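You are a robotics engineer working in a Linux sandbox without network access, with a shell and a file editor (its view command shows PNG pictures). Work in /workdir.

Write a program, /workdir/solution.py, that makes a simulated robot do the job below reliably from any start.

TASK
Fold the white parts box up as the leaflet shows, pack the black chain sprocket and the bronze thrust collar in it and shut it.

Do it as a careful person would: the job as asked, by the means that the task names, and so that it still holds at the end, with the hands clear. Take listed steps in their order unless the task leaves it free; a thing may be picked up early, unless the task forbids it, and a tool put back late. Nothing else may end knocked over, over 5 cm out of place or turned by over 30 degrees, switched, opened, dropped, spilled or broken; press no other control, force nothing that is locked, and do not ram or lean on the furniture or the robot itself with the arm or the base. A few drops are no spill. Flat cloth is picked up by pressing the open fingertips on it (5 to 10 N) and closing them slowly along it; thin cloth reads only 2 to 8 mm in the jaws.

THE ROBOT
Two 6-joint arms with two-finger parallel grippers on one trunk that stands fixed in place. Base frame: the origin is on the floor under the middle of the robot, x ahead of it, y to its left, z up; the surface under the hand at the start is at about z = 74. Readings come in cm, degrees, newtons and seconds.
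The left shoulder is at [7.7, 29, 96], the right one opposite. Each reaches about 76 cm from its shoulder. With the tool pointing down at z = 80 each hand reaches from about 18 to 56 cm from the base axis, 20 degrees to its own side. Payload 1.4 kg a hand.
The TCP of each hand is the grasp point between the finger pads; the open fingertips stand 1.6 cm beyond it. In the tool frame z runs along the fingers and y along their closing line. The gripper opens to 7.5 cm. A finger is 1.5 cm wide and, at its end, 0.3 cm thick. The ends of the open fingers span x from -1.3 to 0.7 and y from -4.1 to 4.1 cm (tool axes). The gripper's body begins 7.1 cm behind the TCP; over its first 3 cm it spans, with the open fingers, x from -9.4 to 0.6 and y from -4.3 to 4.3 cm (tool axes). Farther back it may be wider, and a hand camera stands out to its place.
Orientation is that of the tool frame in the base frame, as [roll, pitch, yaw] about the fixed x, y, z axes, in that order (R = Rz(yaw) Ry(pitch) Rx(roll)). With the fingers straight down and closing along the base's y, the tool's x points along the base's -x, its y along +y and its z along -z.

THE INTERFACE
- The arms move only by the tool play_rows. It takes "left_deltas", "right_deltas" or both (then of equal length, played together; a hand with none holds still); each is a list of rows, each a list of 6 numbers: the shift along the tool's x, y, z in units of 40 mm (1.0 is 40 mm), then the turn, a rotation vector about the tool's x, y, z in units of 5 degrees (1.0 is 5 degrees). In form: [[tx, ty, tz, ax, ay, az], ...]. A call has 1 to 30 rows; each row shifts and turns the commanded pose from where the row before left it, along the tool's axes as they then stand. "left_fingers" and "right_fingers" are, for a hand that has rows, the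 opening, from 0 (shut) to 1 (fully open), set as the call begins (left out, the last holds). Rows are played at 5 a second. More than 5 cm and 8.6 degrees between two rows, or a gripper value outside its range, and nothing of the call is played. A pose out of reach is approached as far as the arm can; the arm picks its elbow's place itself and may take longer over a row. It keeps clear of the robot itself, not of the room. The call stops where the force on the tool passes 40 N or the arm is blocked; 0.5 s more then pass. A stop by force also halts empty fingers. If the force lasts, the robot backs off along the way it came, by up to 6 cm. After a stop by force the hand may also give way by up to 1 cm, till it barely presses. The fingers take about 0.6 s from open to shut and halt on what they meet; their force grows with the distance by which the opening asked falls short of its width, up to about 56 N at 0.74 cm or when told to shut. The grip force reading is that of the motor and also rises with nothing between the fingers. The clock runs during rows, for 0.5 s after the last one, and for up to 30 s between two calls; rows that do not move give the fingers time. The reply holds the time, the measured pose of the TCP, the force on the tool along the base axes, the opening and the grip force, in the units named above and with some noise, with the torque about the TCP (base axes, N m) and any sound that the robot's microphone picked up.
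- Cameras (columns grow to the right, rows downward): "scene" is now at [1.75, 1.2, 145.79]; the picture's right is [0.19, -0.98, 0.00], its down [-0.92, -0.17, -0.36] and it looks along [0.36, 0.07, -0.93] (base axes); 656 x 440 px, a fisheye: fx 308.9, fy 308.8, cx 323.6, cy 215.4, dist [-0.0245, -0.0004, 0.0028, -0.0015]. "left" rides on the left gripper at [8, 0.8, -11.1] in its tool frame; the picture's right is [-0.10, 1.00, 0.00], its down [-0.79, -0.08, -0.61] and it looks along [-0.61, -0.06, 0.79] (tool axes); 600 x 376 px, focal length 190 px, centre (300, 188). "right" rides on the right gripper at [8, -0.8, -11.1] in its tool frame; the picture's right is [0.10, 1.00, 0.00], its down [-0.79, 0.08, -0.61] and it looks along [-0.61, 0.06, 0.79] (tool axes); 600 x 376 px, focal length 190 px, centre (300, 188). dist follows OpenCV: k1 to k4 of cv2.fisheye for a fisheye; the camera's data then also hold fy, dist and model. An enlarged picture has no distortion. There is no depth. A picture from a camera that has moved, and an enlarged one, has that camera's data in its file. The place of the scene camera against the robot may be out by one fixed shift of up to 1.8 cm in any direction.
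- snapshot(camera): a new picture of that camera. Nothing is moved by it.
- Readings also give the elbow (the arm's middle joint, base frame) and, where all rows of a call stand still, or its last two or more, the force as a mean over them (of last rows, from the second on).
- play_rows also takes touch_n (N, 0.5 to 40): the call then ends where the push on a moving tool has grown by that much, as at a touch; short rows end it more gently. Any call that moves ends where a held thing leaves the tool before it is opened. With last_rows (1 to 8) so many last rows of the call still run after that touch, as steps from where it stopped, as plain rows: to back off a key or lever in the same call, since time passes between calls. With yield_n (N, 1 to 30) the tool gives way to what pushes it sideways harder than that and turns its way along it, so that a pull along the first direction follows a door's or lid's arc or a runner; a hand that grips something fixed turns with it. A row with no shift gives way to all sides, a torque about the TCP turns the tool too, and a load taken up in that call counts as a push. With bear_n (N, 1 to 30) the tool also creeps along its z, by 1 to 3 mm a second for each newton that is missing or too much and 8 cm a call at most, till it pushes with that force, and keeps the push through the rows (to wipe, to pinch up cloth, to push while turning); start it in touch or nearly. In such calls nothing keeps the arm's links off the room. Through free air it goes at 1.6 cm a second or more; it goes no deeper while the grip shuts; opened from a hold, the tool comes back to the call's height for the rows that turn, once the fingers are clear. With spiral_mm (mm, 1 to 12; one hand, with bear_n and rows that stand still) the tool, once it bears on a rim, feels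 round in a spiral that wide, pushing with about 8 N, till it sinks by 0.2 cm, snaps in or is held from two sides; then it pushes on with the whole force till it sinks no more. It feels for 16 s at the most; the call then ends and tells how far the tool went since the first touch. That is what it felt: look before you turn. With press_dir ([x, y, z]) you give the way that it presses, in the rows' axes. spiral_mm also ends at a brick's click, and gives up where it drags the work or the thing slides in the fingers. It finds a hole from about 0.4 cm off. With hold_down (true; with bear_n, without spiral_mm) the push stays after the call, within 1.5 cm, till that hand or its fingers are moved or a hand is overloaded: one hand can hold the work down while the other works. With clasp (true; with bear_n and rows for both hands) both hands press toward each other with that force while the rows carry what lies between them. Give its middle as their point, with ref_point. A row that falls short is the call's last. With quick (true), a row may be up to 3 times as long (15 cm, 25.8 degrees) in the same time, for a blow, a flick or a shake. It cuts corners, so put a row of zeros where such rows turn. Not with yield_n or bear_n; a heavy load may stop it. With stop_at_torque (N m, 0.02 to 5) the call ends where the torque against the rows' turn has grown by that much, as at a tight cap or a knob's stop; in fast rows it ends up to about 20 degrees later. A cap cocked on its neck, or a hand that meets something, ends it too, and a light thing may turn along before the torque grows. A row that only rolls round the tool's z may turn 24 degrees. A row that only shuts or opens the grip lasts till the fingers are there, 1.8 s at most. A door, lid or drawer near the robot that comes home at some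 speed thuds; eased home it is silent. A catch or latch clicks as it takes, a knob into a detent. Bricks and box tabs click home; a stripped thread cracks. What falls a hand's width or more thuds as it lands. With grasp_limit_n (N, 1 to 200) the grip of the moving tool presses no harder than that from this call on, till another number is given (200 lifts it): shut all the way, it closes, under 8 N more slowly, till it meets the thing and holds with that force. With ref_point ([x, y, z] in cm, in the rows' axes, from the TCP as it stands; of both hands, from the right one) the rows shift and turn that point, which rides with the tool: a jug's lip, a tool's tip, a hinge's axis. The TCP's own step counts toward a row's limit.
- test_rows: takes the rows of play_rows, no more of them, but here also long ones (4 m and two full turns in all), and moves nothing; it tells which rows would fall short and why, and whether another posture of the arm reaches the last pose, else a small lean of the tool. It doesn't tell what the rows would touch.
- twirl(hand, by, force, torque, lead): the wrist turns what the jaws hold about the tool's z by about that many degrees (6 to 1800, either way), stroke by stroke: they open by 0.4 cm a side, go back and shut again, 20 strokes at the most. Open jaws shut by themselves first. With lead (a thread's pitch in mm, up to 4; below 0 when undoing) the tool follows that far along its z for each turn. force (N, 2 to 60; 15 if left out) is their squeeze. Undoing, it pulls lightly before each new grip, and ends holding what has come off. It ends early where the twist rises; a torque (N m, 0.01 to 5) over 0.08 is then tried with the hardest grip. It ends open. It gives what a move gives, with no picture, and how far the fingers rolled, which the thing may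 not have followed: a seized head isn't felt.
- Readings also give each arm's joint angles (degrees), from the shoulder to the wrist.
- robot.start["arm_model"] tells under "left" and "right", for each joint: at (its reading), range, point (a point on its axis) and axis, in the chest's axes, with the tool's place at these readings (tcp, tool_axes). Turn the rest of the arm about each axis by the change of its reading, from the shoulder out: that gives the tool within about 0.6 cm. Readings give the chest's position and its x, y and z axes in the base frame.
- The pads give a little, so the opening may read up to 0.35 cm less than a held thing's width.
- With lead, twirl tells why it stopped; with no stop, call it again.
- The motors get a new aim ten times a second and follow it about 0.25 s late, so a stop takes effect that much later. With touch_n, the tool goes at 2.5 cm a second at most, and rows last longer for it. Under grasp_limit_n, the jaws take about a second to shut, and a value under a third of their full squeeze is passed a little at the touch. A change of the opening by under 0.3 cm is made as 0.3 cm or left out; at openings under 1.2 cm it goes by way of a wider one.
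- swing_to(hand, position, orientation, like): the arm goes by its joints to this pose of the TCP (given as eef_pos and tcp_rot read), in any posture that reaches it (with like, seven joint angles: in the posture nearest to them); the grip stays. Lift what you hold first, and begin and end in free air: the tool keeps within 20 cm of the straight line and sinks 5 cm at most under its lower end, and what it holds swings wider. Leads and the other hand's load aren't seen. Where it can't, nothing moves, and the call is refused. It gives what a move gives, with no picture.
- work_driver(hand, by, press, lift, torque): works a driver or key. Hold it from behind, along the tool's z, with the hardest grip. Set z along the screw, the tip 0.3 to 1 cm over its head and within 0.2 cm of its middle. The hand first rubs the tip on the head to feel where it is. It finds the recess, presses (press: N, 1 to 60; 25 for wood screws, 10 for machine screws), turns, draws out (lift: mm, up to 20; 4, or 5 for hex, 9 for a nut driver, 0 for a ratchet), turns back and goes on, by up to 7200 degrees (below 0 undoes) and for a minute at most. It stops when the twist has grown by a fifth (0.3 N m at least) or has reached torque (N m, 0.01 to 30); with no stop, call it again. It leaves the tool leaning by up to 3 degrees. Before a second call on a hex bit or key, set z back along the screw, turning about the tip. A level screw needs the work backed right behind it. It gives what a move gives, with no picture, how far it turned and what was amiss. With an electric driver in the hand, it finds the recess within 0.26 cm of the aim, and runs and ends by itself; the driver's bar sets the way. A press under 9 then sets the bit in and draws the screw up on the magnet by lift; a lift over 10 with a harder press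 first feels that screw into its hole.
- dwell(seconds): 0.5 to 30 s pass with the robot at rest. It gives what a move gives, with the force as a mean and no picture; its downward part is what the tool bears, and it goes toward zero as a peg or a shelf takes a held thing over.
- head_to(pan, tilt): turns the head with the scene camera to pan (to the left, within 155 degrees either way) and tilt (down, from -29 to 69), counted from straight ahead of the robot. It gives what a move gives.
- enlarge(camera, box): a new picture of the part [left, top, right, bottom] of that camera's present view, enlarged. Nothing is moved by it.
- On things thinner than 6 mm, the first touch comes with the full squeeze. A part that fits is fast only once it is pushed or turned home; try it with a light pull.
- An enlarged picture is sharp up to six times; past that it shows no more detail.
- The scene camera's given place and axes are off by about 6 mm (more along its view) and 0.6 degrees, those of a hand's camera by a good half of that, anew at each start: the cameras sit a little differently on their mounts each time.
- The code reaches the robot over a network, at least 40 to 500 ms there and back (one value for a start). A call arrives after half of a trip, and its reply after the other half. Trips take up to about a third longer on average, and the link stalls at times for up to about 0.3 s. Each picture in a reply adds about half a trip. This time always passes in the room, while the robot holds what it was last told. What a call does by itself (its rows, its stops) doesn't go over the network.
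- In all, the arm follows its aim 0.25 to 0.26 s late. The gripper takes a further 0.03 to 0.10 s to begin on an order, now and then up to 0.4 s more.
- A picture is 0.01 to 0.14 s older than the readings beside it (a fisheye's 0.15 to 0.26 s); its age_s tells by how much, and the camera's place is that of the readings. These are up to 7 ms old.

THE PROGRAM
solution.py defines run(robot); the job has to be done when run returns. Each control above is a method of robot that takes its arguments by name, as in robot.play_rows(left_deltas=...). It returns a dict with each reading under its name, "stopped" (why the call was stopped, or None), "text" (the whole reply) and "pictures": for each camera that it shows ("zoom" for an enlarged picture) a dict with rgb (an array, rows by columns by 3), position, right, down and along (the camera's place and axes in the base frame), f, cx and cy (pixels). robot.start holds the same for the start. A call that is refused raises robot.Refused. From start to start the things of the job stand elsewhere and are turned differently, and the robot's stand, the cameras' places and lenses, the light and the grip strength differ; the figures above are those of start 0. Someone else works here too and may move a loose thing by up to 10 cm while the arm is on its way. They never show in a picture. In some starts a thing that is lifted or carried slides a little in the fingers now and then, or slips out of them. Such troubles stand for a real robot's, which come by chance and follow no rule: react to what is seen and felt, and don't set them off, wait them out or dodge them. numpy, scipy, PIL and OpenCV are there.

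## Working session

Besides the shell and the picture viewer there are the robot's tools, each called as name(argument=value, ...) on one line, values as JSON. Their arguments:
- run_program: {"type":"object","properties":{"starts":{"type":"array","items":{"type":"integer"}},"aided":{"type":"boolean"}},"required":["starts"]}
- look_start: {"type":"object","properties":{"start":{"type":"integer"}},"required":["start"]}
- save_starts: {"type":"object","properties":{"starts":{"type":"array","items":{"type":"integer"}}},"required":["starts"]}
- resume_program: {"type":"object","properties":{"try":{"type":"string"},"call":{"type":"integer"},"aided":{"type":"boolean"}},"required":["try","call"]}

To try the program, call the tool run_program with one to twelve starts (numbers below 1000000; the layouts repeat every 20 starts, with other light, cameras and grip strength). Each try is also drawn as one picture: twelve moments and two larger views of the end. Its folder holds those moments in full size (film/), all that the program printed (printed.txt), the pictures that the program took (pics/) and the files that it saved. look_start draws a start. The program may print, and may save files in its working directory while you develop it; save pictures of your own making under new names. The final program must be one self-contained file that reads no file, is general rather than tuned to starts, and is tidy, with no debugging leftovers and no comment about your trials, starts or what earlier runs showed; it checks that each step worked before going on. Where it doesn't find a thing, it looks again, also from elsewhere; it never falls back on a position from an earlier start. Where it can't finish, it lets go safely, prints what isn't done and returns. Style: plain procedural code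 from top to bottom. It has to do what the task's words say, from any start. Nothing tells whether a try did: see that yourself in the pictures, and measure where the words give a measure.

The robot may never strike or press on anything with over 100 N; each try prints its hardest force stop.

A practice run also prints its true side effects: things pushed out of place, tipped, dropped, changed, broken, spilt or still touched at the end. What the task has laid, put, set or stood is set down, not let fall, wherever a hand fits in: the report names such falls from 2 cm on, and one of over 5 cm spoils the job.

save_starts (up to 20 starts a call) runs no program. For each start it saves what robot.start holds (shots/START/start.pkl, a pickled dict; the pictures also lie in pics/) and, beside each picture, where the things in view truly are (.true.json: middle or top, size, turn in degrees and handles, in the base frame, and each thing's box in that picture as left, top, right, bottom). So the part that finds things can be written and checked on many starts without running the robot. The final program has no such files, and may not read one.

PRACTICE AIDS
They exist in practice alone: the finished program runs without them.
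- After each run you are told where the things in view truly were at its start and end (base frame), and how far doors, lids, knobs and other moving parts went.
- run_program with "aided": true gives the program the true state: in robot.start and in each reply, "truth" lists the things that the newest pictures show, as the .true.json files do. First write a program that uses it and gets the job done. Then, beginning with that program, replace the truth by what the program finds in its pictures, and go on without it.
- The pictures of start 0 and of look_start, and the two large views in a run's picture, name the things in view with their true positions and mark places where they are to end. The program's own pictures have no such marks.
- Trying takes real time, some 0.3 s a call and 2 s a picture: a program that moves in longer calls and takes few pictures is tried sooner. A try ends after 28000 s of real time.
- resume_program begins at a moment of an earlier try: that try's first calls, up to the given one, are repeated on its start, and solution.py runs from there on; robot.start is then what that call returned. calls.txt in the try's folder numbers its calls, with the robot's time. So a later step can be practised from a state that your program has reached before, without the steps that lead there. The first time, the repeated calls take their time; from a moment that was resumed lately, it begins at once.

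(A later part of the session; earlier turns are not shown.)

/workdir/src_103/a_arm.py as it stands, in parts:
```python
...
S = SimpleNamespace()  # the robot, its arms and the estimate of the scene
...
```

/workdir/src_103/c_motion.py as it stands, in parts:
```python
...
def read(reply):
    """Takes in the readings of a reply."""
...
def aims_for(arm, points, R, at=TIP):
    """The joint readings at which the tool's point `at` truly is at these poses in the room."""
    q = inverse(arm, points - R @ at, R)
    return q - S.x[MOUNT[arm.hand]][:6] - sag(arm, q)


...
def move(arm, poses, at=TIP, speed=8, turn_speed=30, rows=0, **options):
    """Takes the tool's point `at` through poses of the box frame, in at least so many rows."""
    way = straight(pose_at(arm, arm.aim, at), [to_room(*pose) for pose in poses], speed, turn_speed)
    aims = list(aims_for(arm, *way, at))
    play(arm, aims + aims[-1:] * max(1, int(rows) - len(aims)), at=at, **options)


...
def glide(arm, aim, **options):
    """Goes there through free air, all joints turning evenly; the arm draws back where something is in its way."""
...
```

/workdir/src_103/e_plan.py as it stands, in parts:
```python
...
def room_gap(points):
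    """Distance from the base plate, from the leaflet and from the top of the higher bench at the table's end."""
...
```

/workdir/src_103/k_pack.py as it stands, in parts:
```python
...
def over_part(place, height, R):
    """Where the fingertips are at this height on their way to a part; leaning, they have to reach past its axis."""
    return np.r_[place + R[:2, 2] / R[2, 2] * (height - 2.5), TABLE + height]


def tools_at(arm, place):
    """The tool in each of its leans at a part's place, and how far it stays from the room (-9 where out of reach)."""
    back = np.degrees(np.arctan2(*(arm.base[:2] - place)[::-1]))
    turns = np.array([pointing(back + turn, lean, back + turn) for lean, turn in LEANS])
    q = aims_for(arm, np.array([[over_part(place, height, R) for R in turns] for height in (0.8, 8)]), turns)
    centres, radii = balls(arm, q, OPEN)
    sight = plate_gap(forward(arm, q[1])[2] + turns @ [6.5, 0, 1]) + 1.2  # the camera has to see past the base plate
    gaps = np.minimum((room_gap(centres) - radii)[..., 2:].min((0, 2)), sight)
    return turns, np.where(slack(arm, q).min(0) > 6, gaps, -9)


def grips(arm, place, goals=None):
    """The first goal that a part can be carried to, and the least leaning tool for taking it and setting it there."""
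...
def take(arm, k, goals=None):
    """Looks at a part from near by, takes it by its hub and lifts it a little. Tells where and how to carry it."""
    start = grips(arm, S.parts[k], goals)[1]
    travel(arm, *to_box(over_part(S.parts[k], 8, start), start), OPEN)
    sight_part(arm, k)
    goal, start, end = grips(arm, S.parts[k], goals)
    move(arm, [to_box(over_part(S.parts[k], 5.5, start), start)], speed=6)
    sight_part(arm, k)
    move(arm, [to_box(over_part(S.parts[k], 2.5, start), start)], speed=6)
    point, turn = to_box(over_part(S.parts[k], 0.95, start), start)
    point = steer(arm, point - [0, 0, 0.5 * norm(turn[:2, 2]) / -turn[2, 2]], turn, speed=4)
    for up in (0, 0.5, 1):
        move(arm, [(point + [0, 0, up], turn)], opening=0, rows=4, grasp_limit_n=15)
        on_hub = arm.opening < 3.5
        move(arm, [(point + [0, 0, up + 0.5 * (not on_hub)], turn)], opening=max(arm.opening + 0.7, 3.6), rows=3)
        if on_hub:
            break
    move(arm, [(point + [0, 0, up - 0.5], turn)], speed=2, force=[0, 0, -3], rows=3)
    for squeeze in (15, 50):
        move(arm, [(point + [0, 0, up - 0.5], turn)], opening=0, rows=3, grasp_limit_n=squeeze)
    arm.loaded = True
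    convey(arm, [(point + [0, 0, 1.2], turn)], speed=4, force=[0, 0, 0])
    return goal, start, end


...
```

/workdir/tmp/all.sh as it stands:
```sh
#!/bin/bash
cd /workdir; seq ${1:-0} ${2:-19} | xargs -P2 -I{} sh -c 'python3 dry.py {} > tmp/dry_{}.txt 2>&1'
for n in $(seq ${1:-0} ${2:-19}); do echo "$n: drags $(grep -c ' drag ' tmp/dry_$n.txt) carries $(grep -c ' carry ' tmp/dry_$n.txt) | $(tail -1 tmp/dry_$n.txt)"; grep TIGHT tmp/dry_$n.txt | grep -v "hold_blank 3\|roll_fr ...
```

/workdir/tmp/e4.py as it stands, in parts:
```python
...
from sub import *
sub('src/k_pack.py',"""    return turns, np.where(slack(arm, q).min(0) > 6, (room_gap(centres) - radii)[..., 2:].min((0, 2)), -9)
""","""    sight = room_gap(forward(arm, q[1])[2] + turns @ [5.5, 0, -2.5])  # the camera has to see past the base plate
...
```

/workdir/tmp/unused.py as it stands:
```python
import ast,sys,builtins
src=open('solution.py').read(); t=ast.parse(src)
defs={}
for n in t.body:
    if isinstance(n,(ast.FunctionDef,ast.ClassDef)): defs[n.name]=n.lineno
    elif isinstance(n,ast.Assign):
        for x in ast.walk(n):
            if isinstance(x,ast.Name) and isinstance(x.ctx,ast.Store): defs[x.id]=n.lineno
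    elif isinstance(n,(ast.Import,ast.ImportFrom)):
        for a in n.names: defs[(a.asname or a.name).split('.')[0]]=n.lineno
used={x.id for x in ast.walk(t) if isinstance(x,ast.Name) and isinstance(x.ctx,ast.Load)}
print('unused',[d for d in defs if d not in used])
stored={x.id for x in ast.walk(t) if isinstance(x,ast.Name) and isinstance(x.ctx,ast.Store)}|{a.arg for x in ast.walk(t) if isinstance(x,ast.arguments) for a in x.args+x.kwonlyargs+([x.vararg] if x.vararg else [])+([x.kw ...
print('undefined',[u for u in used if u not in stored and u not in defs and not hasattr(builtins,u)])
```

```bash
cd /workdir && export OMP_NUM_THREADS=1 && cat tmp/sub.py && cat > tmp/e.py <<'E'
p='src/k_pack.py'; s=open(p).read()
a='''    gaps = np.minimum((room_gap(centres) - radii)[..., 2:].min((0, 2)), sight)
'''
b='''    reserve = 6 * (q[..., 2].min(0) - arm.bend) - 2  # a nearly stretched arm can't follow a correction
    gaps = np.min([(room_gap(centres) - radii)[..., 2:].min((0, 2)), sight, reserve], 0)
'''
assert a in s; s=s.replace(a,b)
a='''    goal, start, end = grips(arm, S.parts[k], goals)
    move('''
b='''    goal, start, end = grips(arm, S.parts[k], goals)
    glide(arm, aims_for(arm, over_part(S.parts[k], 8, start), start))
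    move('''
assert a in s; s=s.replace(a,b)
open(p,'w').write(s)
E
python3 tmp/e.py; seq 0 19 | xargs -P2 -I{} python3 tmp/aside_mc.py {} | cut -c1-420
```

```text
def sub(p,*pairs):
    s=open(p).read()
    for a,b in zip(pairs[::2],pairs[1::2]):
        assert s.count(a)==1,(p,a,s.count(a)); s=s.replace(a,b)
    open(p,'w').write(s)
def between(p,a,b,new):
    s=open(p).read(); i=s.index(a); j=s.index(b,i) if b else len(s); open(p,'w').write(s[:i]+new+s[j:])
0 fails 0 [] tight 0 []
1 fails 0 [] tight 0 []
3 fails 0 [] tight 0 []
2 fails 0 [] tight 0 []
4 fails 0 [] tight 1 [('put_aside:14', np.float64(-1.9), [[53.0, -12.0], [57.0, 2.0]])]
5 fails 0 [] tight 0 []
7 fails 0 [] tight 0 []
6 fails 0 [] tight 0 []
8 fails 0 [] tight 0 []
9 fails 2 [(24, 'a part is out of reach', [[69.0, 1.0], [48.0, -5.0]]), (30, 'a part is out of reach', [[71.0, -3.0], [50.0, -4.0]])] tight 4 [('take:3', np.float64(-1.3), [[62.0, -4.0], [57.0, 1.0]]), ('take:3', np.float64(-1.1), [[62.0, -8.0], [49.0, -5.0]])]
11 fails 0 [] tight 0 []
10 fails 0 [] tight 0 []
13 fails 0 [] tight 0 []
12 fails 0 [] tight 0 []
14 fails 0 [] tight 0 []
15 fails 0 [] tight 0 []
16 fails 0 [] tight 0 []
17 fails 0 [] tight 0 []
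18 fails 0 [] tight 0 []
19 fails 0 [] tight 0 []
```

View /workdir/runs/103_start121/film.png

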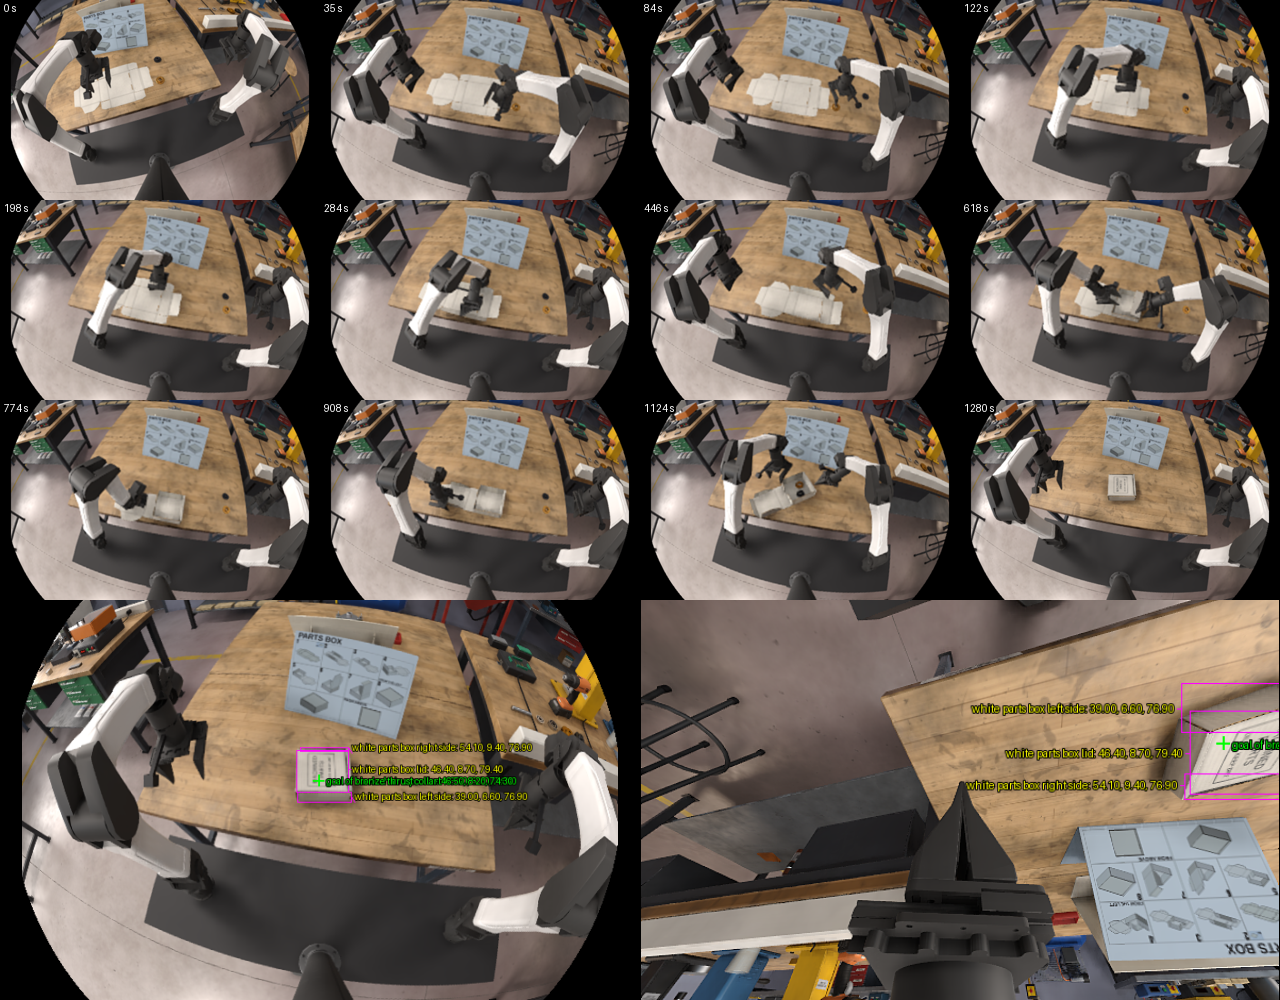

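```bash
cd /workdir && export OMP_NUM_THREADS=1 && cat src/[a-z]_*.py > solution.py && bash tmp/all.sh | grep -v TIGHT; python3 tmp/unused.py; awk 'length>120' solution.py | wc -l
```

```text
0: drags 0 carries 2 | 884s 396 shut_lid lid l cpu 0.1
1: drags 1 carries 2 | 893s 401 shut_lid lid l cpu 0.1
2: drags 0 carries 1 | 851s 385 shut_lid lid l cpu 0.1
3: drags 1 carries 2 | 890s 400 shut_lid lid l cpu 0.1
4: drags 1 carries 2 | 891s 398 shut_lid lid l cpu 0.1
5: drags 0 carries 2 | 878s 391 shut_lid lid l cpu 0.1
6: drags 1 carries 3 | 902s 406 shut_lid lid l cpu 0.1
7: drags 1 carries 2 | 896s 402 shut_lid lid l cpu 0.1
8: drags 1 carries 3 | 894s 405 shut_lid lid l cpu 0.9
9: drags 1 carries 2 | 893s 400 shut_lid lid l cpu 0.1
10: drags 0 carries 2 | 875s 393 shut_lid lid l cpu 0.1
11: drags 1 carries 2 | 896s 400 shut_lid lid l cpu 0.1
12: drags 0 carries 3 | 886s 399 shut_lid lid l cpu 0.1
13: drags 0 carries 1 | 859s 385 shut_lid lid l cpu 0.1
14: drags 1 carries 1 | 873s 391 shut_lid lid l cpu 0.1
15: drags 1 carries 2 | 884s 398 shut_lid lid l cpu 0.1
16: drags 1 carries 2 | 890s 400 shut_lid lid l cpu 0.1
17: drags 1 carries 1 | 882s 395 shut_lid lid l cpu 0.1
18: drags 1 carries 4 | 909s 407 shut_lid lid r cpu 1.4
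19: drags 1 carries 1 | 875s 395 shut_lid lid l cpu 0.1
unused ['run']
undefined []
0
```

```bash
cd /workdir && cp solution.py tmp/final_105.py && rm -rf src_105 && cp -r src src_105 && md5sum solution.py
```

```text
f6beedbb04cf6d98eb8a4da173a0cb2e  solution.py
```

run_program(starts=[138,122,123,124,125,126,127,128,129,134,136,140], aided=false)

```text
start 138: the program ran to its end; ended at 1199 s after 631 calls; force stops 0; side effects: none; picture: runs/105_start138/film.png
truly, at the start (base frame, cm): white parts box middle [28.8, 29.9, 74.1], turned -160.0 degrees; black chain sprocket middle [38.2, -8.7, 74.8], turned 79.0 degrees; white parts box inside top [28.9, 29.7, 74.3], turned -160.0 degrees; bronze thrust collar middle [50.9, -7.2, 74.8], turned -3.0 degrees; white parts box left side middle [38.6, 33.4, 74.1], turned to -0.0 degrees (shut 90.0, open 0.0); white parts box front wall middle [25.3, 39.7, 74.1], turned to -0.0 degrees (shut 90.0, open 0.0); white parts box left front ear middle [35.2, 43.0, 74.1], turned to -0.0 degrees (shut 90.0, open 0.0); white parts box wall top middle [24.3, 42.6, 74.1], turned to -0.0 degrees (shut 90.0, open 0.0); white parts box inner wall middle [23.3, 45.5, 74.1], turned to -0.0 degrees (shut 90.0, open 0.0); white parts box back wall middle [32.3, 20.1, 74.1], turned to -0.0 degrees (shut 90.0, open 0.0); white parts box left back ear middle [42.1, 23.7, 74.1], turned to 0.0 degrees (shut 90.0, open 0.0); white parts box right side middle [19.0, 26.4, 74.1], turned to -0.0 degrees (shut 90.0, open 0.0); white parts box right back ear middle [22.5, 16.7, 74.1], turned to 0.0 degrees (shut 90.0, open 0.0); white parts box lid middle [35.7, 10.7, 74.1], turned to 0.0 degrees (shut 90.0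, open 0.0); white parts box left lid wing middle [44.5, 13.6, 74.1], turned to 0.0 degrees (shut 90.0, open 0.0); white parts box right lid wing middle [27.0, 7.3, 74.1], turned to 0.0 degrees (shut 90.0, open 0.0)
truly, at the end (base frame, cm): white parts box inside top [37.8, 6.0, 74.3], turned -176.0 degrees; white parts box wall top middle [37.3, 13.5, 79.7], turned to 88.3 degrees (shut 90.0, open 0.0); white parts box front wall middle [37.3, 13.8, 76.9], turned to 89.5 degrees (shut 90.0, open 0.0); white parts box inner wall middle [37.3, 13.1, 77.0], turned to 90.9 degrees (shut 90.0, open 0.0); white parts box lid flap middle [37.4, 12.7, 77.1], turned to 86.6 degrees (shut 90.0, open 0.0); white parts box right side middle [30.2, 5.7, 76.9], turned to 91.1 degrees (shut 90.0, open 0.0); white parts box right lid wing middle [30.6, 5.3, 77.4], turned to 89.9 degrees (shut 90.0, open 0.0); white parts box lid middle [37.8, 5.5, 79.5], turned to 93.2 degrees (shut 90.0, open 0.0); white parts box left lid wing middle [45.0, 6.2, 77.4], turned to 89.1 degrees (shut 90.0, open 0.0); white parts box left side middle [45.5, 6.6, 76.9], turned to 89.4 degrees (shut 90.0, open 0.0); white parts box back wall middle [38.3, -1.6, 76.9], turned to 87.7 degrees (shut 90.0, open 0.0)
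truly, parts that move: white parts box left side turns from 90 (shut) to 0 (open) degrees: -0 at the start, -0 to 125.8 on the way, 89.4 at the end; white parts box front wall turns from 90 (shut) to 0 (open) degrees: -0 at the start, -0.1 to 90.5 on the way, 89.5 at the end; white parts box left front ear turns from 90 (shut) to 0 (open) degrees: -0 at the start, -0 to 140.5 on the way, 89.6 at the end; white parts box wall top turns from 90 (shut) to 0 (open) degrees: -0 at the start, -0.2 to 89.8 on the way, 88.3 at the end; white parts box inner wall turns from 90 (shut) to 0 (open) degrees: -0 at the start, -0 to 131 on the way, 90.9 at the end; white parts box back wall turns from 90 (shut) to 0 (open) degrees: -0 at the start, -1.3 to 90.5 on the way, 87.7 at the end; white parts box left back ear turns from 90 (shut) to 0 (open) degrees: 0 at the start, 0 to 151.7 on the way, 89.5 at the end; white parts box right side turns from 90 (shut) to 0 (open) degrees: -0 at the start, -0 to 132.2 on the way, 91.1 at the end
The box is folded, packed and shut.

start 122: the program ran to its end; ended at 1138 s after 607 calls; force stops 1, the hardest at 40 N; side effects: none; picture: runs/105_start122/film.png
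truly, at the start (base frame, cm): white parts box middle [40.1, 18.2, 74.1], turned 12.0 degrees; black chain sprocket middle [61.0, -10.1, 74.8], turned -148.0 degrees; white parts box inside top [40.0, 18.3, 74.3], turned 12.0 degrees; bronze thrust collar middle [41.4, -17.6, 74.8], turned 171.0 degrees; white parts box left side middle [29.9, 16.0, 74.1], turned to -0.0 degrees (shut 90.0, open 0.0); white parts box left back ear middle [27.8, 26.0, 74.1], turned to 0.0 degrees (shut 90.0, open 0.0); white parts box back wall middle [37.9, 28.4, 74.1], turned to -0.0 degrees (shut 90.0, open 0.0); white parts box left front ear middle [32.0, 6.0, 74.1], turned to -0.0 degrees (shut 90.0, open 0.0); white parts box front wall middle [42.2, 8.0, 74.1], turned to -0.0 degrees (shut 90.0, open 0.0); white parts box right side middle [50.3, 20.3, 74.1], turned to -0.0 degrees (shut 90.0, open 0.0); white parts box wall top middle [42.9, 4.9, 74.1], turned to -0.0 degrees (shut 90.0, open 0.0); white parts box right back ear middle [48.1, 30.3, 74.1], turned to 0.0 degrees (shut 90.0, open 0.0); white parts box left lid wing middle [26.7, 36.4, 74.1], turned to 0.0 degrees (shut 90.0, open 0.0); white parts box lid middle [35.9, 38.0, 74.1], turned to 0.0 degrees (shut 90.0, open 0.0); white parts box inner wall middle [43.5, 2.0, 74.1], turned to -0.0 degrees (shut 90.0, open 0.0); white parts box right front ear middle [52.4, 10.3, 74.1], turned to -0.0 degrees (shut 90.0, open 0.0)
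truly, at the end (base frame, cm): white parts box middle [37.1, 4.2, 74.1], turned -9.0 degrees; black chain sprocket middle [34.4, 4.4, 75.1], turned -89.0 degrees; white parts box inside top [37.1, 4.4, 74.3], turned -9.0 degrees; bronze thrust collar middle [40.0, 1.1, 75.1], turned -174.0 degrees; white parts box left back ear middle [33.6, 12.2, 76.8], turned to 89.5 degrees (shut 90.0, open 0.0); white parts box back wall middle [38.3, 11.9, 76.9], turned to 87.9 degrees (shut 90.0, open 0.0); white parts box right back ear middle [42.9, 10.8, 76.9], turned to 89.5 degrees (shut 90.0, open 0.0); white parts box left lid wing middle [30.3, 5.8, 77.2], turned to 95.2 degrees (shut 90.0, open 0.0); white parts box left side middle [29.6, 5.4, 76.9], turned to 91.1 degrees (shut 90.0, open 0.0); white parts box lid middle [37.2, 4.9, 79.3], turned to 94.8 degrees (shut 90.0, open 0.0); white parts box wall top middle [36.0, -3.0, 79.7], turned to 88.4 degrees (shut 90.0, open 0.0); white parts box front wall middle [35.9, -3.4, 76.9], turned to 89.5 degrees (shut 90.0, open 0.0); white parts box inner wall middle [36.1, -2.7, 77.0], turned to 90.8 degrees (shut 90.0, open 0.0); white parts box lid flap middle [36.1, -2.2, 76.7], turned to 85.0 degrees (shut 90.0, open 0.0); white parts box right lid wing middle [44.1, 3.6, 77.2], turned to 94.3 degrees (shut 90.0, open 0.0); white parts box right side middle [44.7, 3.1, 76.9], turned to 90.4 degrees (shut 90.0, open 0.0)
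truly, parts that move: white parts box left side turns from 90 (shut) to 0 (open) degrees: -0 at the start, -0 to 133 on the way, 91.1 at the end; white parts box left back ear turns from 90 (shut) to 0 (open) degrees: 0 at the start, 0 to 150.2 on the way, 89.5 at the end; white parts box back wall turns from 90 (shut) to 0 (open) degrees: -0 at the start, -3.6 to 90.5 on the way, 87.9 at the end; white parts box left front ear turns from 90 (shut) to 0 (open) degrees: -0 at the start, -0 to 146.4 on the way, 89.6 at the end; white parts box front wall turns from 90 (shut) to 0 (open) degrees: -0 at the start, -0.3 to 90.5 on the way, 89.5 at the end; white parts box right side turns from 90 (shut) to 0 (open) degrees: -0 at the start, -0 to 132 on the way, 90.4 at the end; white parts box wall top turns from 90 (shut) to 0 (open) degrees: -0 at the start, -0.3 to 90 on the way, 88.4 at the end; white parts box right back ear turns from 90 (shut) to 0 (open) degrees: 0 at the start, 0 to 149.3 on the way, 89.5 at the end
The box is folded, packed and shut.

start 123: the program ran to its end; ended at 1166 s after 613 calls; force stops 1, the hardest at 40 N; side effects: none; picture: runs/105_start123/film.png
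truly, at the start (base frame, cm): white parts box middle [38.8, 12.5, 74.1], turned 9.0 degrees; black chain sprocket middle [24.8, -1.0, 74.8], turned -110.0 degrees; white parts box inside top [38.7, 12.7, 74.3], turned 9.0 degrees; bronze thrust collar middle [42.0, -20.7, 74.8], turned -63.0 degrees; white parts box left side middle [28.5, 10.8, 74.1], turned to -0.0 degrees (shut 90.0, open 0.0); white parts box left back ear middle [26.8, 21.0, 74.1], turned to 0.0 degrees (shut 90.0, open 0.0); white parts box back wall middle [37.0, 22.8, 74.1], turned to -0.0 degrees (shut 90.0, open 0.0); white parts box left front ear middle [30.2, 0.7, 74.1], turned to -0.0 degrees (shut 90.0, open 0.0); white parts box left lid wing middle [26.2, 31.4, 74.1], turned to 0.0 degrees (shut 90.0, open 0.0); white parts box front wall middle [40.5, 2.2, 74.1], turned to -0.0 degrees (shut 90.0, open 0.0); white parts box lid middle [35.4, 32.6, 74.1], turned to 0.0 degrees (shut 90.0, open 0.0); white parts box right side middle [49.0, 14.2, 74.1], turned to -0.0 degrees (shut 90.0, open 0.0); white parts box right back ear middle [47.3, 24.4, 74.1], turned to 0.0 degrees (shut 90.0, open 0.0); white parts box wall top middle [41.0, -0.8, 74.1], turned to -0.0 degrees (shut 90.0, open 0.0); white parts box inner wall middle [41.5, -3.8, 74.1], turned to -0.0 degrees (shut 90.0, open 0.0); white parts box right lid wing middle [44.5, 34.4, 74.1], turned to 0.0 degrees (shut 90.0, open 0.0)
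truly, at the end (base frame, cm): white parts box middle [40.2, -2.5, 74.1], turned -5.0 degrees; black chain sprocket middle [37.0, -2.7, 75.1], turned -85.0 degrees; white parts box inside top [40.2, -2.3, 74.3], turned -5.0 degrees; bronze thrust collar middle [42.9, -5.7, 75.1], turned -36.0 degrees; white parts box wall top middle [39.6, -9.8, 79.7], turned to 79.2 degrees (shut 90.0, open 0.0); white parts box front wall middle [39.6, -10.1, 76.9], turned to 89.6 degrees (shut 90.0, open 0.0); white parts box inner wall middle [39.6, -9.4, 77.1], turned to 99.9 degrees (shut 90.0, open 0.0); white parts box lid flap middle [39.6, -9.0, 77.1], turned to 86.8 degrees (shut 90.0, open 0.0); white parts box left back ear middle [36.1, 5.2, 76.9], turned to 89.5 degrees (shut 90.0, open 0.0); white parts box back wall middle [40.8, 5.3, 76.9], turned to 87.8 degrees (shut 90.0, open 0.0); white parts box left side middle [32.5, -1.9, 76.9], turned to 90.2 degrees (shut 90.0, open 0.0); white parts box left lid wing middle [33.1, -1.5, 77.4], turned to 91.2 degrees (shut 90.0, open 0.0); white parts box lid middle [40.2, -1.8, 79.5], turned to 93.1 degrees (shut 90.0, open 0.0); white parts box right back ear middle [45.5, 4.5, 76.9], turned to 89.6 degrees (shut 90.0, open 0.0)
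truly, parts that move: white parts box left side turns from 90 (shut) to 0 (open) degrees: -0 at the start, -0 to 128.1 on the way, 90.2 at the end; white parts box left back ear turns from 90 (shut) to 0 (open) degrees: 0 at the start, 0 to 149.9 on the way, 89.5 at the end; white parts box back wall turns from 90 (shut) to 0 (open) degrees: -0 at the start, -2.6 to 90.5 on the way, 87.8 at the end; white parts box left front ear turns from 90 (shut) to 0 (open) degrees: -0 at the start, -0 to 146.5 on the way, 89.6 at the end; white parts box left lid wing turns from 90 (shut) to 0 (open) degrees: 0 at the start, 0 to 157.1 on the way, 91.2 at the end; white parts box front wall turns from 90 (shut) to 0 (open) degrees: -0 at the start, -0.3 to 90.5 on the way, 89.6 at the end; white parts box lid turns from 90 (shut) to 0 (open) degrees: 0 at the start, -0.3 to 93.1 on the way, 93.1 at the end; white parts box right side turns from 90 (shut) to 0 (open) degrees: -0 at the start, -0 to 130.9 on the way, 89.4 at the end
the right hand stopped short: stopped in row 4 (right hand): the held thing left the tool; the commanded pose is now the measured one; trying again
The box is folded, packed and shut.

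start 124: the program ran to its end; ended at 1227 s after 658 calls; force stops 0; side effects: none; picture: runs/105_start124/film.png
truly, at the start (base frame, cm): white parts box middle [31.2, 20.8, 74.1], turned -15.0 degrees; black chain sprocket middle [46.9, -11.2, 74.8], turned -50.0 degrees; white parts box inside top [31.3, 20.9, 74.3], turned -15.0 degrees; bronze thrust collar middle [56.2, 1.5, 74.8], turned -129.0 degrees; white parts box back wall middle [33.9, 30.8, 74.1], turned to -0.0 degrees (shut 90.0, open 0.0); white parts box right back ear middle [43.9, 28.0, 74.1], turned to 0.0 degrees (shut 90.0, open 0.0); white parts box right side middle [41.3, 18.1, 74.1], turned to -0.0 degrees (shut 90.0, open 0.0); white parts box lid middle [36.4, 40.4, 74.1], turned to 0.0 degrees (shut 90.0, open 0.0); white parts box left back ear middle [23.8, 33.3, 74.1], turned to 0.0 degrees (shut 90.0, open 0.0); white parts box right lid wing middle [45.5, 38.3, 74.1], turned to 0.0 degrees (shut 90.0, open 0.0); white parts box left side middle [21.2, 23.4, 74.1], turned to -0.0 degrees (shut 90.0, open 0.0); white parts box front wall middle [28.6, 10.7, 74.1], turned to -0.0 degrees (shut 90.0, open 0.0); white parts box right front ear middle [38.7, 8.2, 74.1], turned to -0.0 degrees (shut 90.0, open 0.0); white parts box wall top middle [27.8, 7.7, 74.1], turned to -0.0 degrees (shut 90.0, open 0.0); white parts box left lid wing middle [27.5, 43.1, 74.1], turned to 0.0 degrees (shut 90.0, open 0.0); white parts box left front ear middle [18.6, 13.5, 74.1], turned to -0.0 degrees (shut 90.0, open 0.0)
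truly, at the end (base frame, cm): white parts box middle [38.0, 4.4, 74.1], turned -10.0 degrees; black chain sprocket middle [35.0, 4.4, 75.1], turned -18.0 degrees; white parts box inside top [38.1, 4.5, 74.3], turned -10.0 degrees; bronze thrust collar middle [40.4, 1.0, 75.1], turned -81.0 degrees; white parts box left back ear middle [34.6, 12.4, 76.9], turned to 89.5 degrees (shut 90.0, open 0.0); white parts box back wall middle [39.3, 12.0, 76.9], turned to 88.5 degrees (shut 90.0, open 0.0); white parts box left lid wing middle [31.0, 6.0, 77.3], turned to 90.4 degrees (shut 90.0, open 0.0); white parts box right back ear middle [43.9, 10.8, 76.9], turned to 89.5 degrees (shut 90.0, open 0.0); white parts box left side middle [30.5, 5.7, 76.9], turned to 89.5 degrees (shut 90.0, open 0.0); white parts box lid middle [38.1, 5.0, 79.4], turned to 93.5 degrees (shut 90.0, open 0.0); box leaflet middle [63.2, 42.5, 87.3], turned -89.0 degrees; white parts box wall top middle [36.8, -2.9, 79.7], turned to 82.0 degrees (shut 90.0, open 0.0); white parts box front wall middle [36.7, -3.2, 76.9], turned to 89.5 degrees (shut 90.0, open 0.0); white parts box inner wall middle [36.8, -2.5, 77.0], turned to 97.2 degrees (shut 90.0, open 0.0); white parts box lid flap middle [36.9, -2.1, 76.8], turned to 86.5 degrees (shut 90.0, open 0.0); white parts box right lid wing middle [45.1, 3.5, 77.3], turned to 92.6 degrees (shut 90.0, open 0.0)
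truly, parts that move: white parts box back wall turns from 90 (shut) to 0 (open) degrees: -0 at the start, -2.6 to 90.5 on the way, 88.5 at the end; white parts box right back ear turns from 90 (shut) to 0 (open) degrees: 0 at the start, -0.2 to 146.1 on the way, 89.5 at the end; white parts box right side turns from 90 (shut) to 0 (open) degrees: -0 at the start, -0 to 134.2 on the way, 89.8 at the end; white parts box lid turns from 90 (shut) to 0 (open) degrees: 0 at the start, -0.3 to 93.5 on the way, 93.5 at the end; white parts box left back ear turns from 90 (shut) to 0 (open) degrees: 0 at the start, 0 to 150.4 on the way, 89.5 at the end; white parts box right lid wing turns from 90 (shut) to 0 (open) degrees: 0 at the start, 0 to 159.4 on the way, 92.6 at the end; white parts box left side turns from 90 (shut) to 0 (open) degrees: -0 at the start, -0 to 133.5 on the way, 89.5 at the end; white parts box front wall turns from 90 (shut) to 0 (open) degrees: -0 at the start, -0.1 to 90.5 on the way, 89.5 at the end
the part isn't in the fingers; trying again
the left hand can't get there; trying again
The box is folded, packed and shut.

start 125: the program ran to its end; ended at 1480 s after 785 calls; force stops 0; side effects: none; picture: runs/105_start125/film.png
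truly, at the start (base frame, cm): white parts box middle [38.7, 28.8, 74.1], turned 0.0 degrees; black chain sprocket middle [41.0, 1.5, 74.8], turned -163.0 degrees; white parts box inside top [38.7, 29.0, 74.3], turned 0.0 degrees; bronze thrust collar middle [30.7, -0.3, 74.8], turned 179.0 degrees; white parts box left side middle [28.3, 28.9, 74.1], turned to -0.0 degrees (shut 90.0, open 0.0); white parts box left front ear middle [28.3, 18.6, 74.1], turned to -0.0 degrees (shut 90.0, open 0.0); white parts box left back ear middle [28.3, 39.1, 74.1], turned to 0.0 degrees (shut 90.0, open 0.0); white parts box front wall middle [38.7, 18.4, 74.1], turned to -0.0 degrees (shut 90.0, open 0.0); white parts box back wall middle [38.7, 39.3, 74.1], turned to -0.0 degrees (shut 90.0, open 0.0); white parts box wall top middle [38.7, 15.3, 74.1], turned to -0.0 degrees (shut 90.0, open 0.0); white parts box inner wall middle [38.6, 12.3, 74.1], turned to -0.0 degrees (shut 90.0, open 0.0); white parts box right side middle [49.1, 28.8, 74.1], turned to -0.0 degrees (shut 90.0, open 0.0); white parts box left lid wing middle [29.4, 49.5, 74.1], turned to 0.0 degrees (shut 90.0, open 0.0); white parts box right front ear middle [49.1, 18.6, 74.1], turned to -0.0 degrees (shut 90.0, open 0.0); white parts box lid middle [38.7, 49.2, 74.1], turned to 0.0 degrees (shut 90.0, open 0.0); white parts box right back ear middle [49.1, 39.1, 74.1], turned to 0.0 degrees (shut 90.0, open 0.0)
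truly, at the end (base frame, cm): white parts box middle [40.1, 3.1, 74.1], turned 3.0 degrees; black chain sprocket middle [37.5, 2.3, 75.1], turned -121.0 degrees; white parts box inside top [40.1, 3.3, 74.3], turned 3.0 degrees; bronze thrust collar middle [43.0, 1.1, 75.1], turned -158.0 degrees; white parts box left back ear middle [35.1, 10.2, 76.9], turned to 89.5 degrees (shut 90.0, open 0.0); white parts box back wall middle [39.8, 10.8, 76.9], turned to 87.8 degrees (shut 90.0, open 0.0); white parts box right back ear middle [44.5, 10.6, 76.9], turned to 89.5 degrees (shut 90.0, open 0.0); white parts box wall top middle [40.5, -4.3, 79.7], turned to 77.7 degrees (shut 90.0, open 0.0); white parts box front wall middle [40.5, -4.6, 76.9], turned to 89.6 degrees (shut 90.0, open 0.0); white parts box left lid wing middle [33.0, 3.2, 77.4], turned to 91.5 degrees (shut 90.0, open 0.0); white parts box lid middle [40.1, 3.8, 79.5], turned to 93.5 degrees (shut 90.0, open 0.0); white parts box inner wall middle [40.4, -3.9, 77.1], turned to 101.4 degrees (shut 90.0, open 0.0); white parts box left side middle [32.5, 2.7, 76.9], turned to 89.9 degrees (shut 90.0, open 0.0); white parts box lid flap middle [40.4, -3.4, 77.0], turned to 86.3 degrees (shut 90.0, open 0.0); box leaflet middle [69.4, 34.3, 87.3], turned -91.0 degrees
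truly, parts that move: white parts box left side turns from 90 (shut) to 0 (open) degrees: -0 at the start, -0 to 127.7 on the way, 89.9 at the end; white parts box left front ear turns from 90 (shut) to 0 (open) degrees: -0 at the start, -0 to 145.9 on the way, 89.6 at the end; white parts box left back ear turns from 90 (shut) to 0 (open) degrees: 0 at the start, 0 to 150.7 on the way, 89.5 at the end; white parts box front wall turns from 90 (shut) to 0 (open) degrees: -0 at the start, -0.2 to 90.5 on the way, 89.6 at the end; white parts box back wall turns from 90 (shut) to 0 (open) degrees: -0 at the start, -6.3 to 90.5 on the way, 87.8 at the end; white parts box wall top turns from 90 (shut) to 0 (open) degrees: -0 at the start, -0.3 to 79.4 on the way, 77.7 at the end; white parts box inner wall turns from 90 (shut) to 0 (open) degrees: -0 at the start, -0 to 136.8 on the way, 101.4 at the end; white parts box right side turns from 90 (shut) to 0 (open) degrees: -0 at the start, -0 to 135.4 on the way, 90.1 at the end
a pose is out of the right arm's reach; trying again
the flap won't stay up; trying again
The box is folded, packed and shut.

start 126: the program ran to its end; ended at 1426 s after 724 calls; force stops 1, the hardest at 40 N; side effects: none; picture: runs/105_start126/film.png
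truly, at the start (base frame, cm): white parts box middle [39.1, 4.6, 74.1], turned 0.0 degrees; black chain sprocket middle [34.1, -24.8, 74.8], turned -45.0 degrees; white parts box inside top [39.1, 4.8, 74.3], turned 0.0 degrees; bronze thrust collar middle [52.1, -18.4, 74.8], turned 160.0 degrees; white parts box lid flap middle [39.2, 34.4, 74.1], turned to 0.0 degrees (shut 90.0, open 0.0); white parts box left lid wing middle [29.9, 25.3, 74.1], turned to 0.0 degrees (shut 90.0, open 0.0); white parts box lid middle [39.2, 24.9, 74.1], turned to 0.0 degrees (shut 90.0, open 0.0); white parts box right lid wing middle [48.5, 25.2, 74.1], turned to 0.0 degrees (shut 90.0, open 0.0); white parts box back wall middle [39.1, 15.0, 74.1], turned to -0.0 degrees (shut 90.0, open 0.0); white parts box left back ear middle [28.7, 14.9, 74.1], turned to 0.0 degrees (shut 90.0, open 0.0); white parts box right back ear middle [49.5, 14.8, 74.1], turned to 0.0 degrees (shut 90.0, open 0.0); box leaflet middle [64.4, 18.3, 87.3], turned -83.0 degrees
truly, at the end (base frame, cm): white parts box middle [37.0, -10.7, 74.1], turned -30.0 degrees; black chain sprocket middle [34.7, -9.2, 75.1], turned 5.0 degrees; white parts box inside top [37.1, -10.6, 74.3], turned -30.0 degrees; bronze thrust collar middle [38.5, -14.3, 75.1], turned -154.0 degrees; white parts box wall top middle [33.3, -17.1, 79.7], turned to 81.0 degrees (shut 90.0, open 0.0); white parts box front wall middle [33.1, -17.4, 76.9], turned to 89.6 degrees (shut 90.0, open 0.0); white parts box inner wall middle [33.5, -16.7, 77.0], turned to 98.1 degrees (shut 90.0, open 0.0); white parts box right side middle [43.6, -14.5, 76.9], turned to 89.9 degrees (shut 90.0, open 0.0); white parts box left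 lid wing middle [36.9, 4.2, 85.7], turned to 81.0 degrees (shut 90.0, open 0.0); white parts box left side middle [30.4, -6.9, 76.9], turned to 90.6 degrees (shut 90.0, open 0.0); white parts box lid flap middle [45.2, 3.6, 92.9], turned to 58.6 degrees (shut 90.0, open 0.0); white parts box right back ear middle [44.8, -6.6, 76.9], turned to 86.7 degrees (shut 90.0, open 0.0); white parts box lid middle [44.3, 2.0, 84.5], turned to 19.4 degrees (shut 90.0, open 0.0); white parts box left back ear middle [36.6, -2.0, 76.9], turned to 88.5 degrees (shut 90.0, open 0.0); white parts box right lid wing middle [49.5, -3.1, 85.7], turned to 93.4 degrees (shut 90.0, open 0.0); white parts box back wall middle [41.8, -2.4, 76.1], turned to 45.1 degrees (shut 90.0, open 0.0)
truly, parts that move: white parts box lid flap turns from 90 (shut) to 0 (open) degrees: 0 at the start, 0 to 107.9 on the way, 58.6 at the end; white parts box left lid wing turns from 90 (shut) to 0 (open) degrees: 0 at the start, 0 to 151 on the way, 81 at the end; white parts box lid turns from 90 (shut) to 0 (open) degrees: 0 at the start, -0.3 to 39 on the way, 19.4 at the end; white parts box right lid wing turns from 90 (shut) to 0 (open) degrees: 0 at the start, 0 to 160 on the way, 93.4 at the end; white parts box back wall turns from 90 (shut) to 0 (open) degrees: -0 at the start, -2.5 to 90.7 on the way, 45.1 at the end; white parts box left back ear turns from 90 (shut) to 0 (open) degrees: 0 at the start, 0 to 151.2 on the way, 88.5 at the end; white parts box right back ear turns from 90 (shut) to 0 (open) degrees: 0 at the start, 0 to 145.8 on the way, 86.7 at the end; white parts box left side turns from 90 (shut) to 0 (open) degrees: -0 at the start, -0 to 132.4 on the way, 90.6 at the end
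the lid isn't seen over the box; trying again
the lid isn't seen over the box; trying again
the lid isn't seen over the box; trying again
the lid isn't seen over the box; trying again
the lid isn't seen over the box; trying again
Stopped, because the lid isn't seen over the box. Not done: shutting the lid.

start 127: the program ran to its end; ended at 1179 s after 584 calls; force stops 0; side effects: none; picture: runs/105_start127/film.png
truly, at the start (base frame, cm): white parts box middle [43.4, 20.5, 74.1], turned 14.0 degrees; black chain sprocket middle [38.4, -17.7, 74.8], turned -134.0 degrees; white parts box inside top [43.4, 20.6, 74.3], turned 14.0 degrees; bronze thrust collar middle [50.3, -17.9, 74.8], turned -113.0 degrees; white parts box left side middle [33.3, 18.0, 74.1], turned to -0.0 degrees (shut 90.0, open 0.0); white parts box back wall middle [40.9, 30.6, 74.1], turned to -0.0 degrees (shut 90.0, open 0.0); white parts box left back ear middle [30.9, 28.0, 74.1], turned to 0.0 degrees (shut 90.0, open 0.0); white parts box front wall middle [45.8, 10.3, 74.1], turned to -0.0 degrees (shut 90.0, open 0.0); white parts box left front ear middle [35.7, 8.0, 74.1], turned to -0.0 degrees (shut 90.0, open 0.0); white parts box right side middle [53.5, 22.9, 74.1], turned to -0.0 degrees (shut 90.0, open 0.0); white parts box right back ear middle [51.1, 32.9, 74.1], turned to 0.0 degrees (shut 90.0, open 0.0); white parts box wall top middle [46.6, 7.3, 74.1], turned to -0.0 degrees (shut 90.0, open 0.0); white parts box lid middle [38.6, 40.2, 74.1], turned to 0.0 degrees (shut 90.0, open 0.0); white parts box left lid wing middle [29.5, 38.3, 74.1], turned to 0.0 degrees (shut 90.0, open 0.0); white parts box right front ear middle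 [55.9, 12.9, 74.1], turned to -0.0 degrees (shut 90.0, open 0.0); white parts box inner wall middle [47.3, 4.4, 74.1], turned to -0.0 degrees (shut 90.0, open 0.0)
truly, at the end (base frame, cm): white parts box middle [36.3, 5.8, 74.1], turned -9.0 degrees; black chain sprocket middle [33.9, 5.9, 75.1], turned -77.0 degrees; white parts box inside top [36.3, 6.0, 74.3], turned -9.0 degrees; bronze thrust collar middle [39.5, 2.6, 75.1], turned -90.0 degrees; white parts box left back ear middle [32.8, 13.9, 76.9], turned to 89.5 degrees (shut 90.0, open 0.0); white parts box back wall middle [37.6, 13.5, 76.9], turned to 87.8 degrees (shut 90.0, open 0.0); white parts box right back ear middle [42.2, 12.3, 76.9], turned to 89.5 degrees (shut 90.0, open 0.0); white parts box left lid wing middle [29.4, 7.4, 77.3], turned to 94.5 degrees (shut 90.0, open 0.0); white parts box left side middle [28.7, 7.1, 76.9], turned to 89.6 degrees (shut 90.0, open 0.0); white parts box lid middle [36.4, 6.5, 79.4], turned to 94.3 degrees (shut 90.0, open 0.0); white parts box wall top middle [35.1, -1.4, 79.7], turned to 89.7 degrees (shut 90.0, open 0.0); white parts box right lid wing middle [43.4, 5.1, 77.3], turned to 92.9 degrees (shut 90.0, open 0.0); white parts box front wall middle [35.0, -1.7, 76.9], turned to 89.5 degrees (shut 90.0, open 0.0); white parts box right side middle [43.9, 4.6, 76.9], turned to 89.7 degrees (shut 90.0, open 0.0); white parts box inner wall middle [35.2, -1.0, 76.9], turned to 89.6 degrees (shut 90.0, open 0.0); white parts box lid flap middle [35.2, -0.6, 76.8], turned to 85.5 degrees (shut 90.0, open 0.0)
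truly, parts that move: white parts box left side turns from 90 (shut) to 0 (open) degrees: -0 at the start, -0 to 130.8 on the way, 89.6 at the end; white parts box back wall turns from 90 (shut) to 0 (open) degrees: -0 at the start, -4.1 to 90.5 on the way, 87.8 at the end; white parts box left back ear turns from 90 (shut) to 0 (open) degrees: 0 at the start, 0 to 150 on the way, 89.5 at the end; white parts box front wall turns from 90 (shut) to 0 (open) degrees: -0 at the start, -0.2 to 90.5 on the way, 89.5 at the end; white parts box left front ear turns from 90 (shut) to 0 (open) degrees: -0 at the start, -0 to 146.3 on the way, 89.6 at the end; white parts box right side turns from 90 (shut) to 0 (open) degrees: -0 at the start, -0 to 132.1 on the way, 89.7 at the end; white parts box right back ear turns from 90 (shut) to 0 (open) degrees: 0 at the start, 0 to 150.9 on the way, 89.5 at the end; white parts box wall top turns from 90 (shut) to 0 (open) degrees: -0 at the start, -0.3 to 90 on the way, 89.7 at the end
The box is folded, packed and shut.

start 128: the program ran to its end; ended at 19 s after 10 calls; force stops 0; side effects: none; picture: runs/105_start128/film.png
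truly, at the start (base frame, cm): white parts box middle [30.0, 4.0, 74.1], turned 19.0 degrees; black chain sprocket middle [55.1, -3.4, 74.8], turned -4.0 degrees; white parts box inside top [29.9, 4.1, 74.3], turned 19.0 degrees; bronze thrust collar middle [24.6, -20.1, 74.8], turned 82.0 degrees; white parts box back wall middle [26.6, 13.8, 74.1], turned to -0.0 degrees (shut 90.0, open 0.0); white parts box right back ear middle [36.5, 17.0, 74.1], turned to 0.0 degrees (shut 90.0, open 0.0); white parts box right side middle [39.8, 7.3, 74.1], turned to -0.0 degrees (shut 90.0, open 0.0); white parts box lid middle [23.4, 23.2, 74.1], turned to -0.0 degrees (shut 90.0, open 0.0); white parts box right lid wing middle [32.1, 26.5, 74.1], turned to 0.0 degrees (shut 90.0, open 0.0); white parts box left back ear middle [16.8, 10.3, 74.1], turned to 0.0 degrees (shut 90.0, open 0.0); white parts box left side middle [20.1, 0.6, 74.1], turned to -0.0 degrees (shut 90.0, open 0.0); white parts box front wall middle [33.4, -5.9, 74.1], turned to -0.0 degrees (shut 90.0, open 0.0); white parts box right front ear middle [43.1, -2.4, 74.1], turned to -0.0 degrees (shut 90.0, open 0.0); white parts box inner wall middle [35.4, -11.7, 74.1], turned to -0.0 degrees (shut 90.0, open 0.0); white parts box left lid wing middle [14.5, 20.5, 74.1], turned to 0.0 degrees (shut 90.0, open 0.0); white parts box wall top middle [34.4, -8.8, 74.1], turned to -0.0 degrees (shut 90.0, open 0.0)
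truly, at the end (base frame, cm): white parts box middle [30.0, 4.0, 74.1], turned 19.0 degrees; black chain sprocket middle [55.1, -3.4, 74.8], turned -4.0 degrees; white parts box inside top [29.9, 4.1, 74.3], turned 19.0 degrees; bronze thrust collar middle [24.6, -20.1, 74.8], turned 82.0 degrees; white parts box lid flap middle [20.3, 32.1, 74.1], turned to 0.0 degrees (shut 90.0, open 0.0); white parts box right lid wing middle [32.1, 26.5, 74.1], turned to 0.0 degrees (shut 90.0, open 0.0); white parts box lid middle [23.4, 23.2, 74.1], turned to -0.0 degrees (shut 90.0, open 0.0); white parts box right back ear middle [36.5, 17.0, 74.1], turned to 0.0 degrees (shut 90.0, open 0.0); white parts box back wall middle [26.6, 13.8, 74.1], turned to -0.0 degrees (shut 90.0, open 0.0); white parts box inner wall middle [35.4, -11.7, 74.1], turned to -0.0 degrees (shut 90.0, open 0.0); box leaflet middle [60.8, 28.9, 87.3], turned -82.0 degrees; white parts box left front ear middle [23.5, -9.1, 74.1], turned to -0.0 degrees (shut 90.0, open 0.0); white parts box wall top middle [34.4, -8.8, 74.1], turned to -0.0 degrees (shut 90.0, open 0.0); white parts box left back ear middle [16.8, 10.3, 74.1], turned to 0.0 degrees (shut 90.0, open 0.0); white parts box front wall middle [33.4, -5.9, 74.1], turned to -0.0 degrees (shut 90.0, open 0.0); white parts box right side middle [39.8, 7.3, 74.1], turned to -0.0 degrees (shut 90.0, open 0.0)
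truly, parts that move: white parts box back wall turns from 90 (shut) to 0 (open) degrees: -0 at the start, -0 to -0 on the way, -0 at the end; white parts box right back ear turns from 90 (shut) to 0 (open) degrees: 0 at the start, 0 to 0 on the way, 0 at the end; white parts box right side turns from 90 (shut) to 0 (open) degrees: -0 at the start, -0 to -0 on the way, -0 at the end; white parts box lid turns from 90 (shut) to 0 (open) degrees: -0 at the start, -0 to -0 on the way, -0 at the end; white parts box right lid wing turns from 90 (shut) to 0 (open) degrees: 0 at the start, 0 to 0 on the way, 0 at the end; white parts box left back ear turns from 90 (shut) to 0 (open) degrees: 0 at the start, 0 to 0 on the way, 0 at the end; white parts box left side turns from 90 (shut) to 0 (open) degrees: -0 at the start, -0 to -0 on the way, -0 at the end; white parts box front wall turns from 90 (shut) to 0 (open) degrees: -0 at the start, -0 to -0 on the way, -0 at the end
Stopped, because the box isn't found. Not done: folding the box, packing the parts, shutting the lid.

start 129: the program ran to its end; ended at 1310 s after 698 calls; force stops 1, the hardest at 40 N; side effects: none; picture: runs/105_start129/film.png
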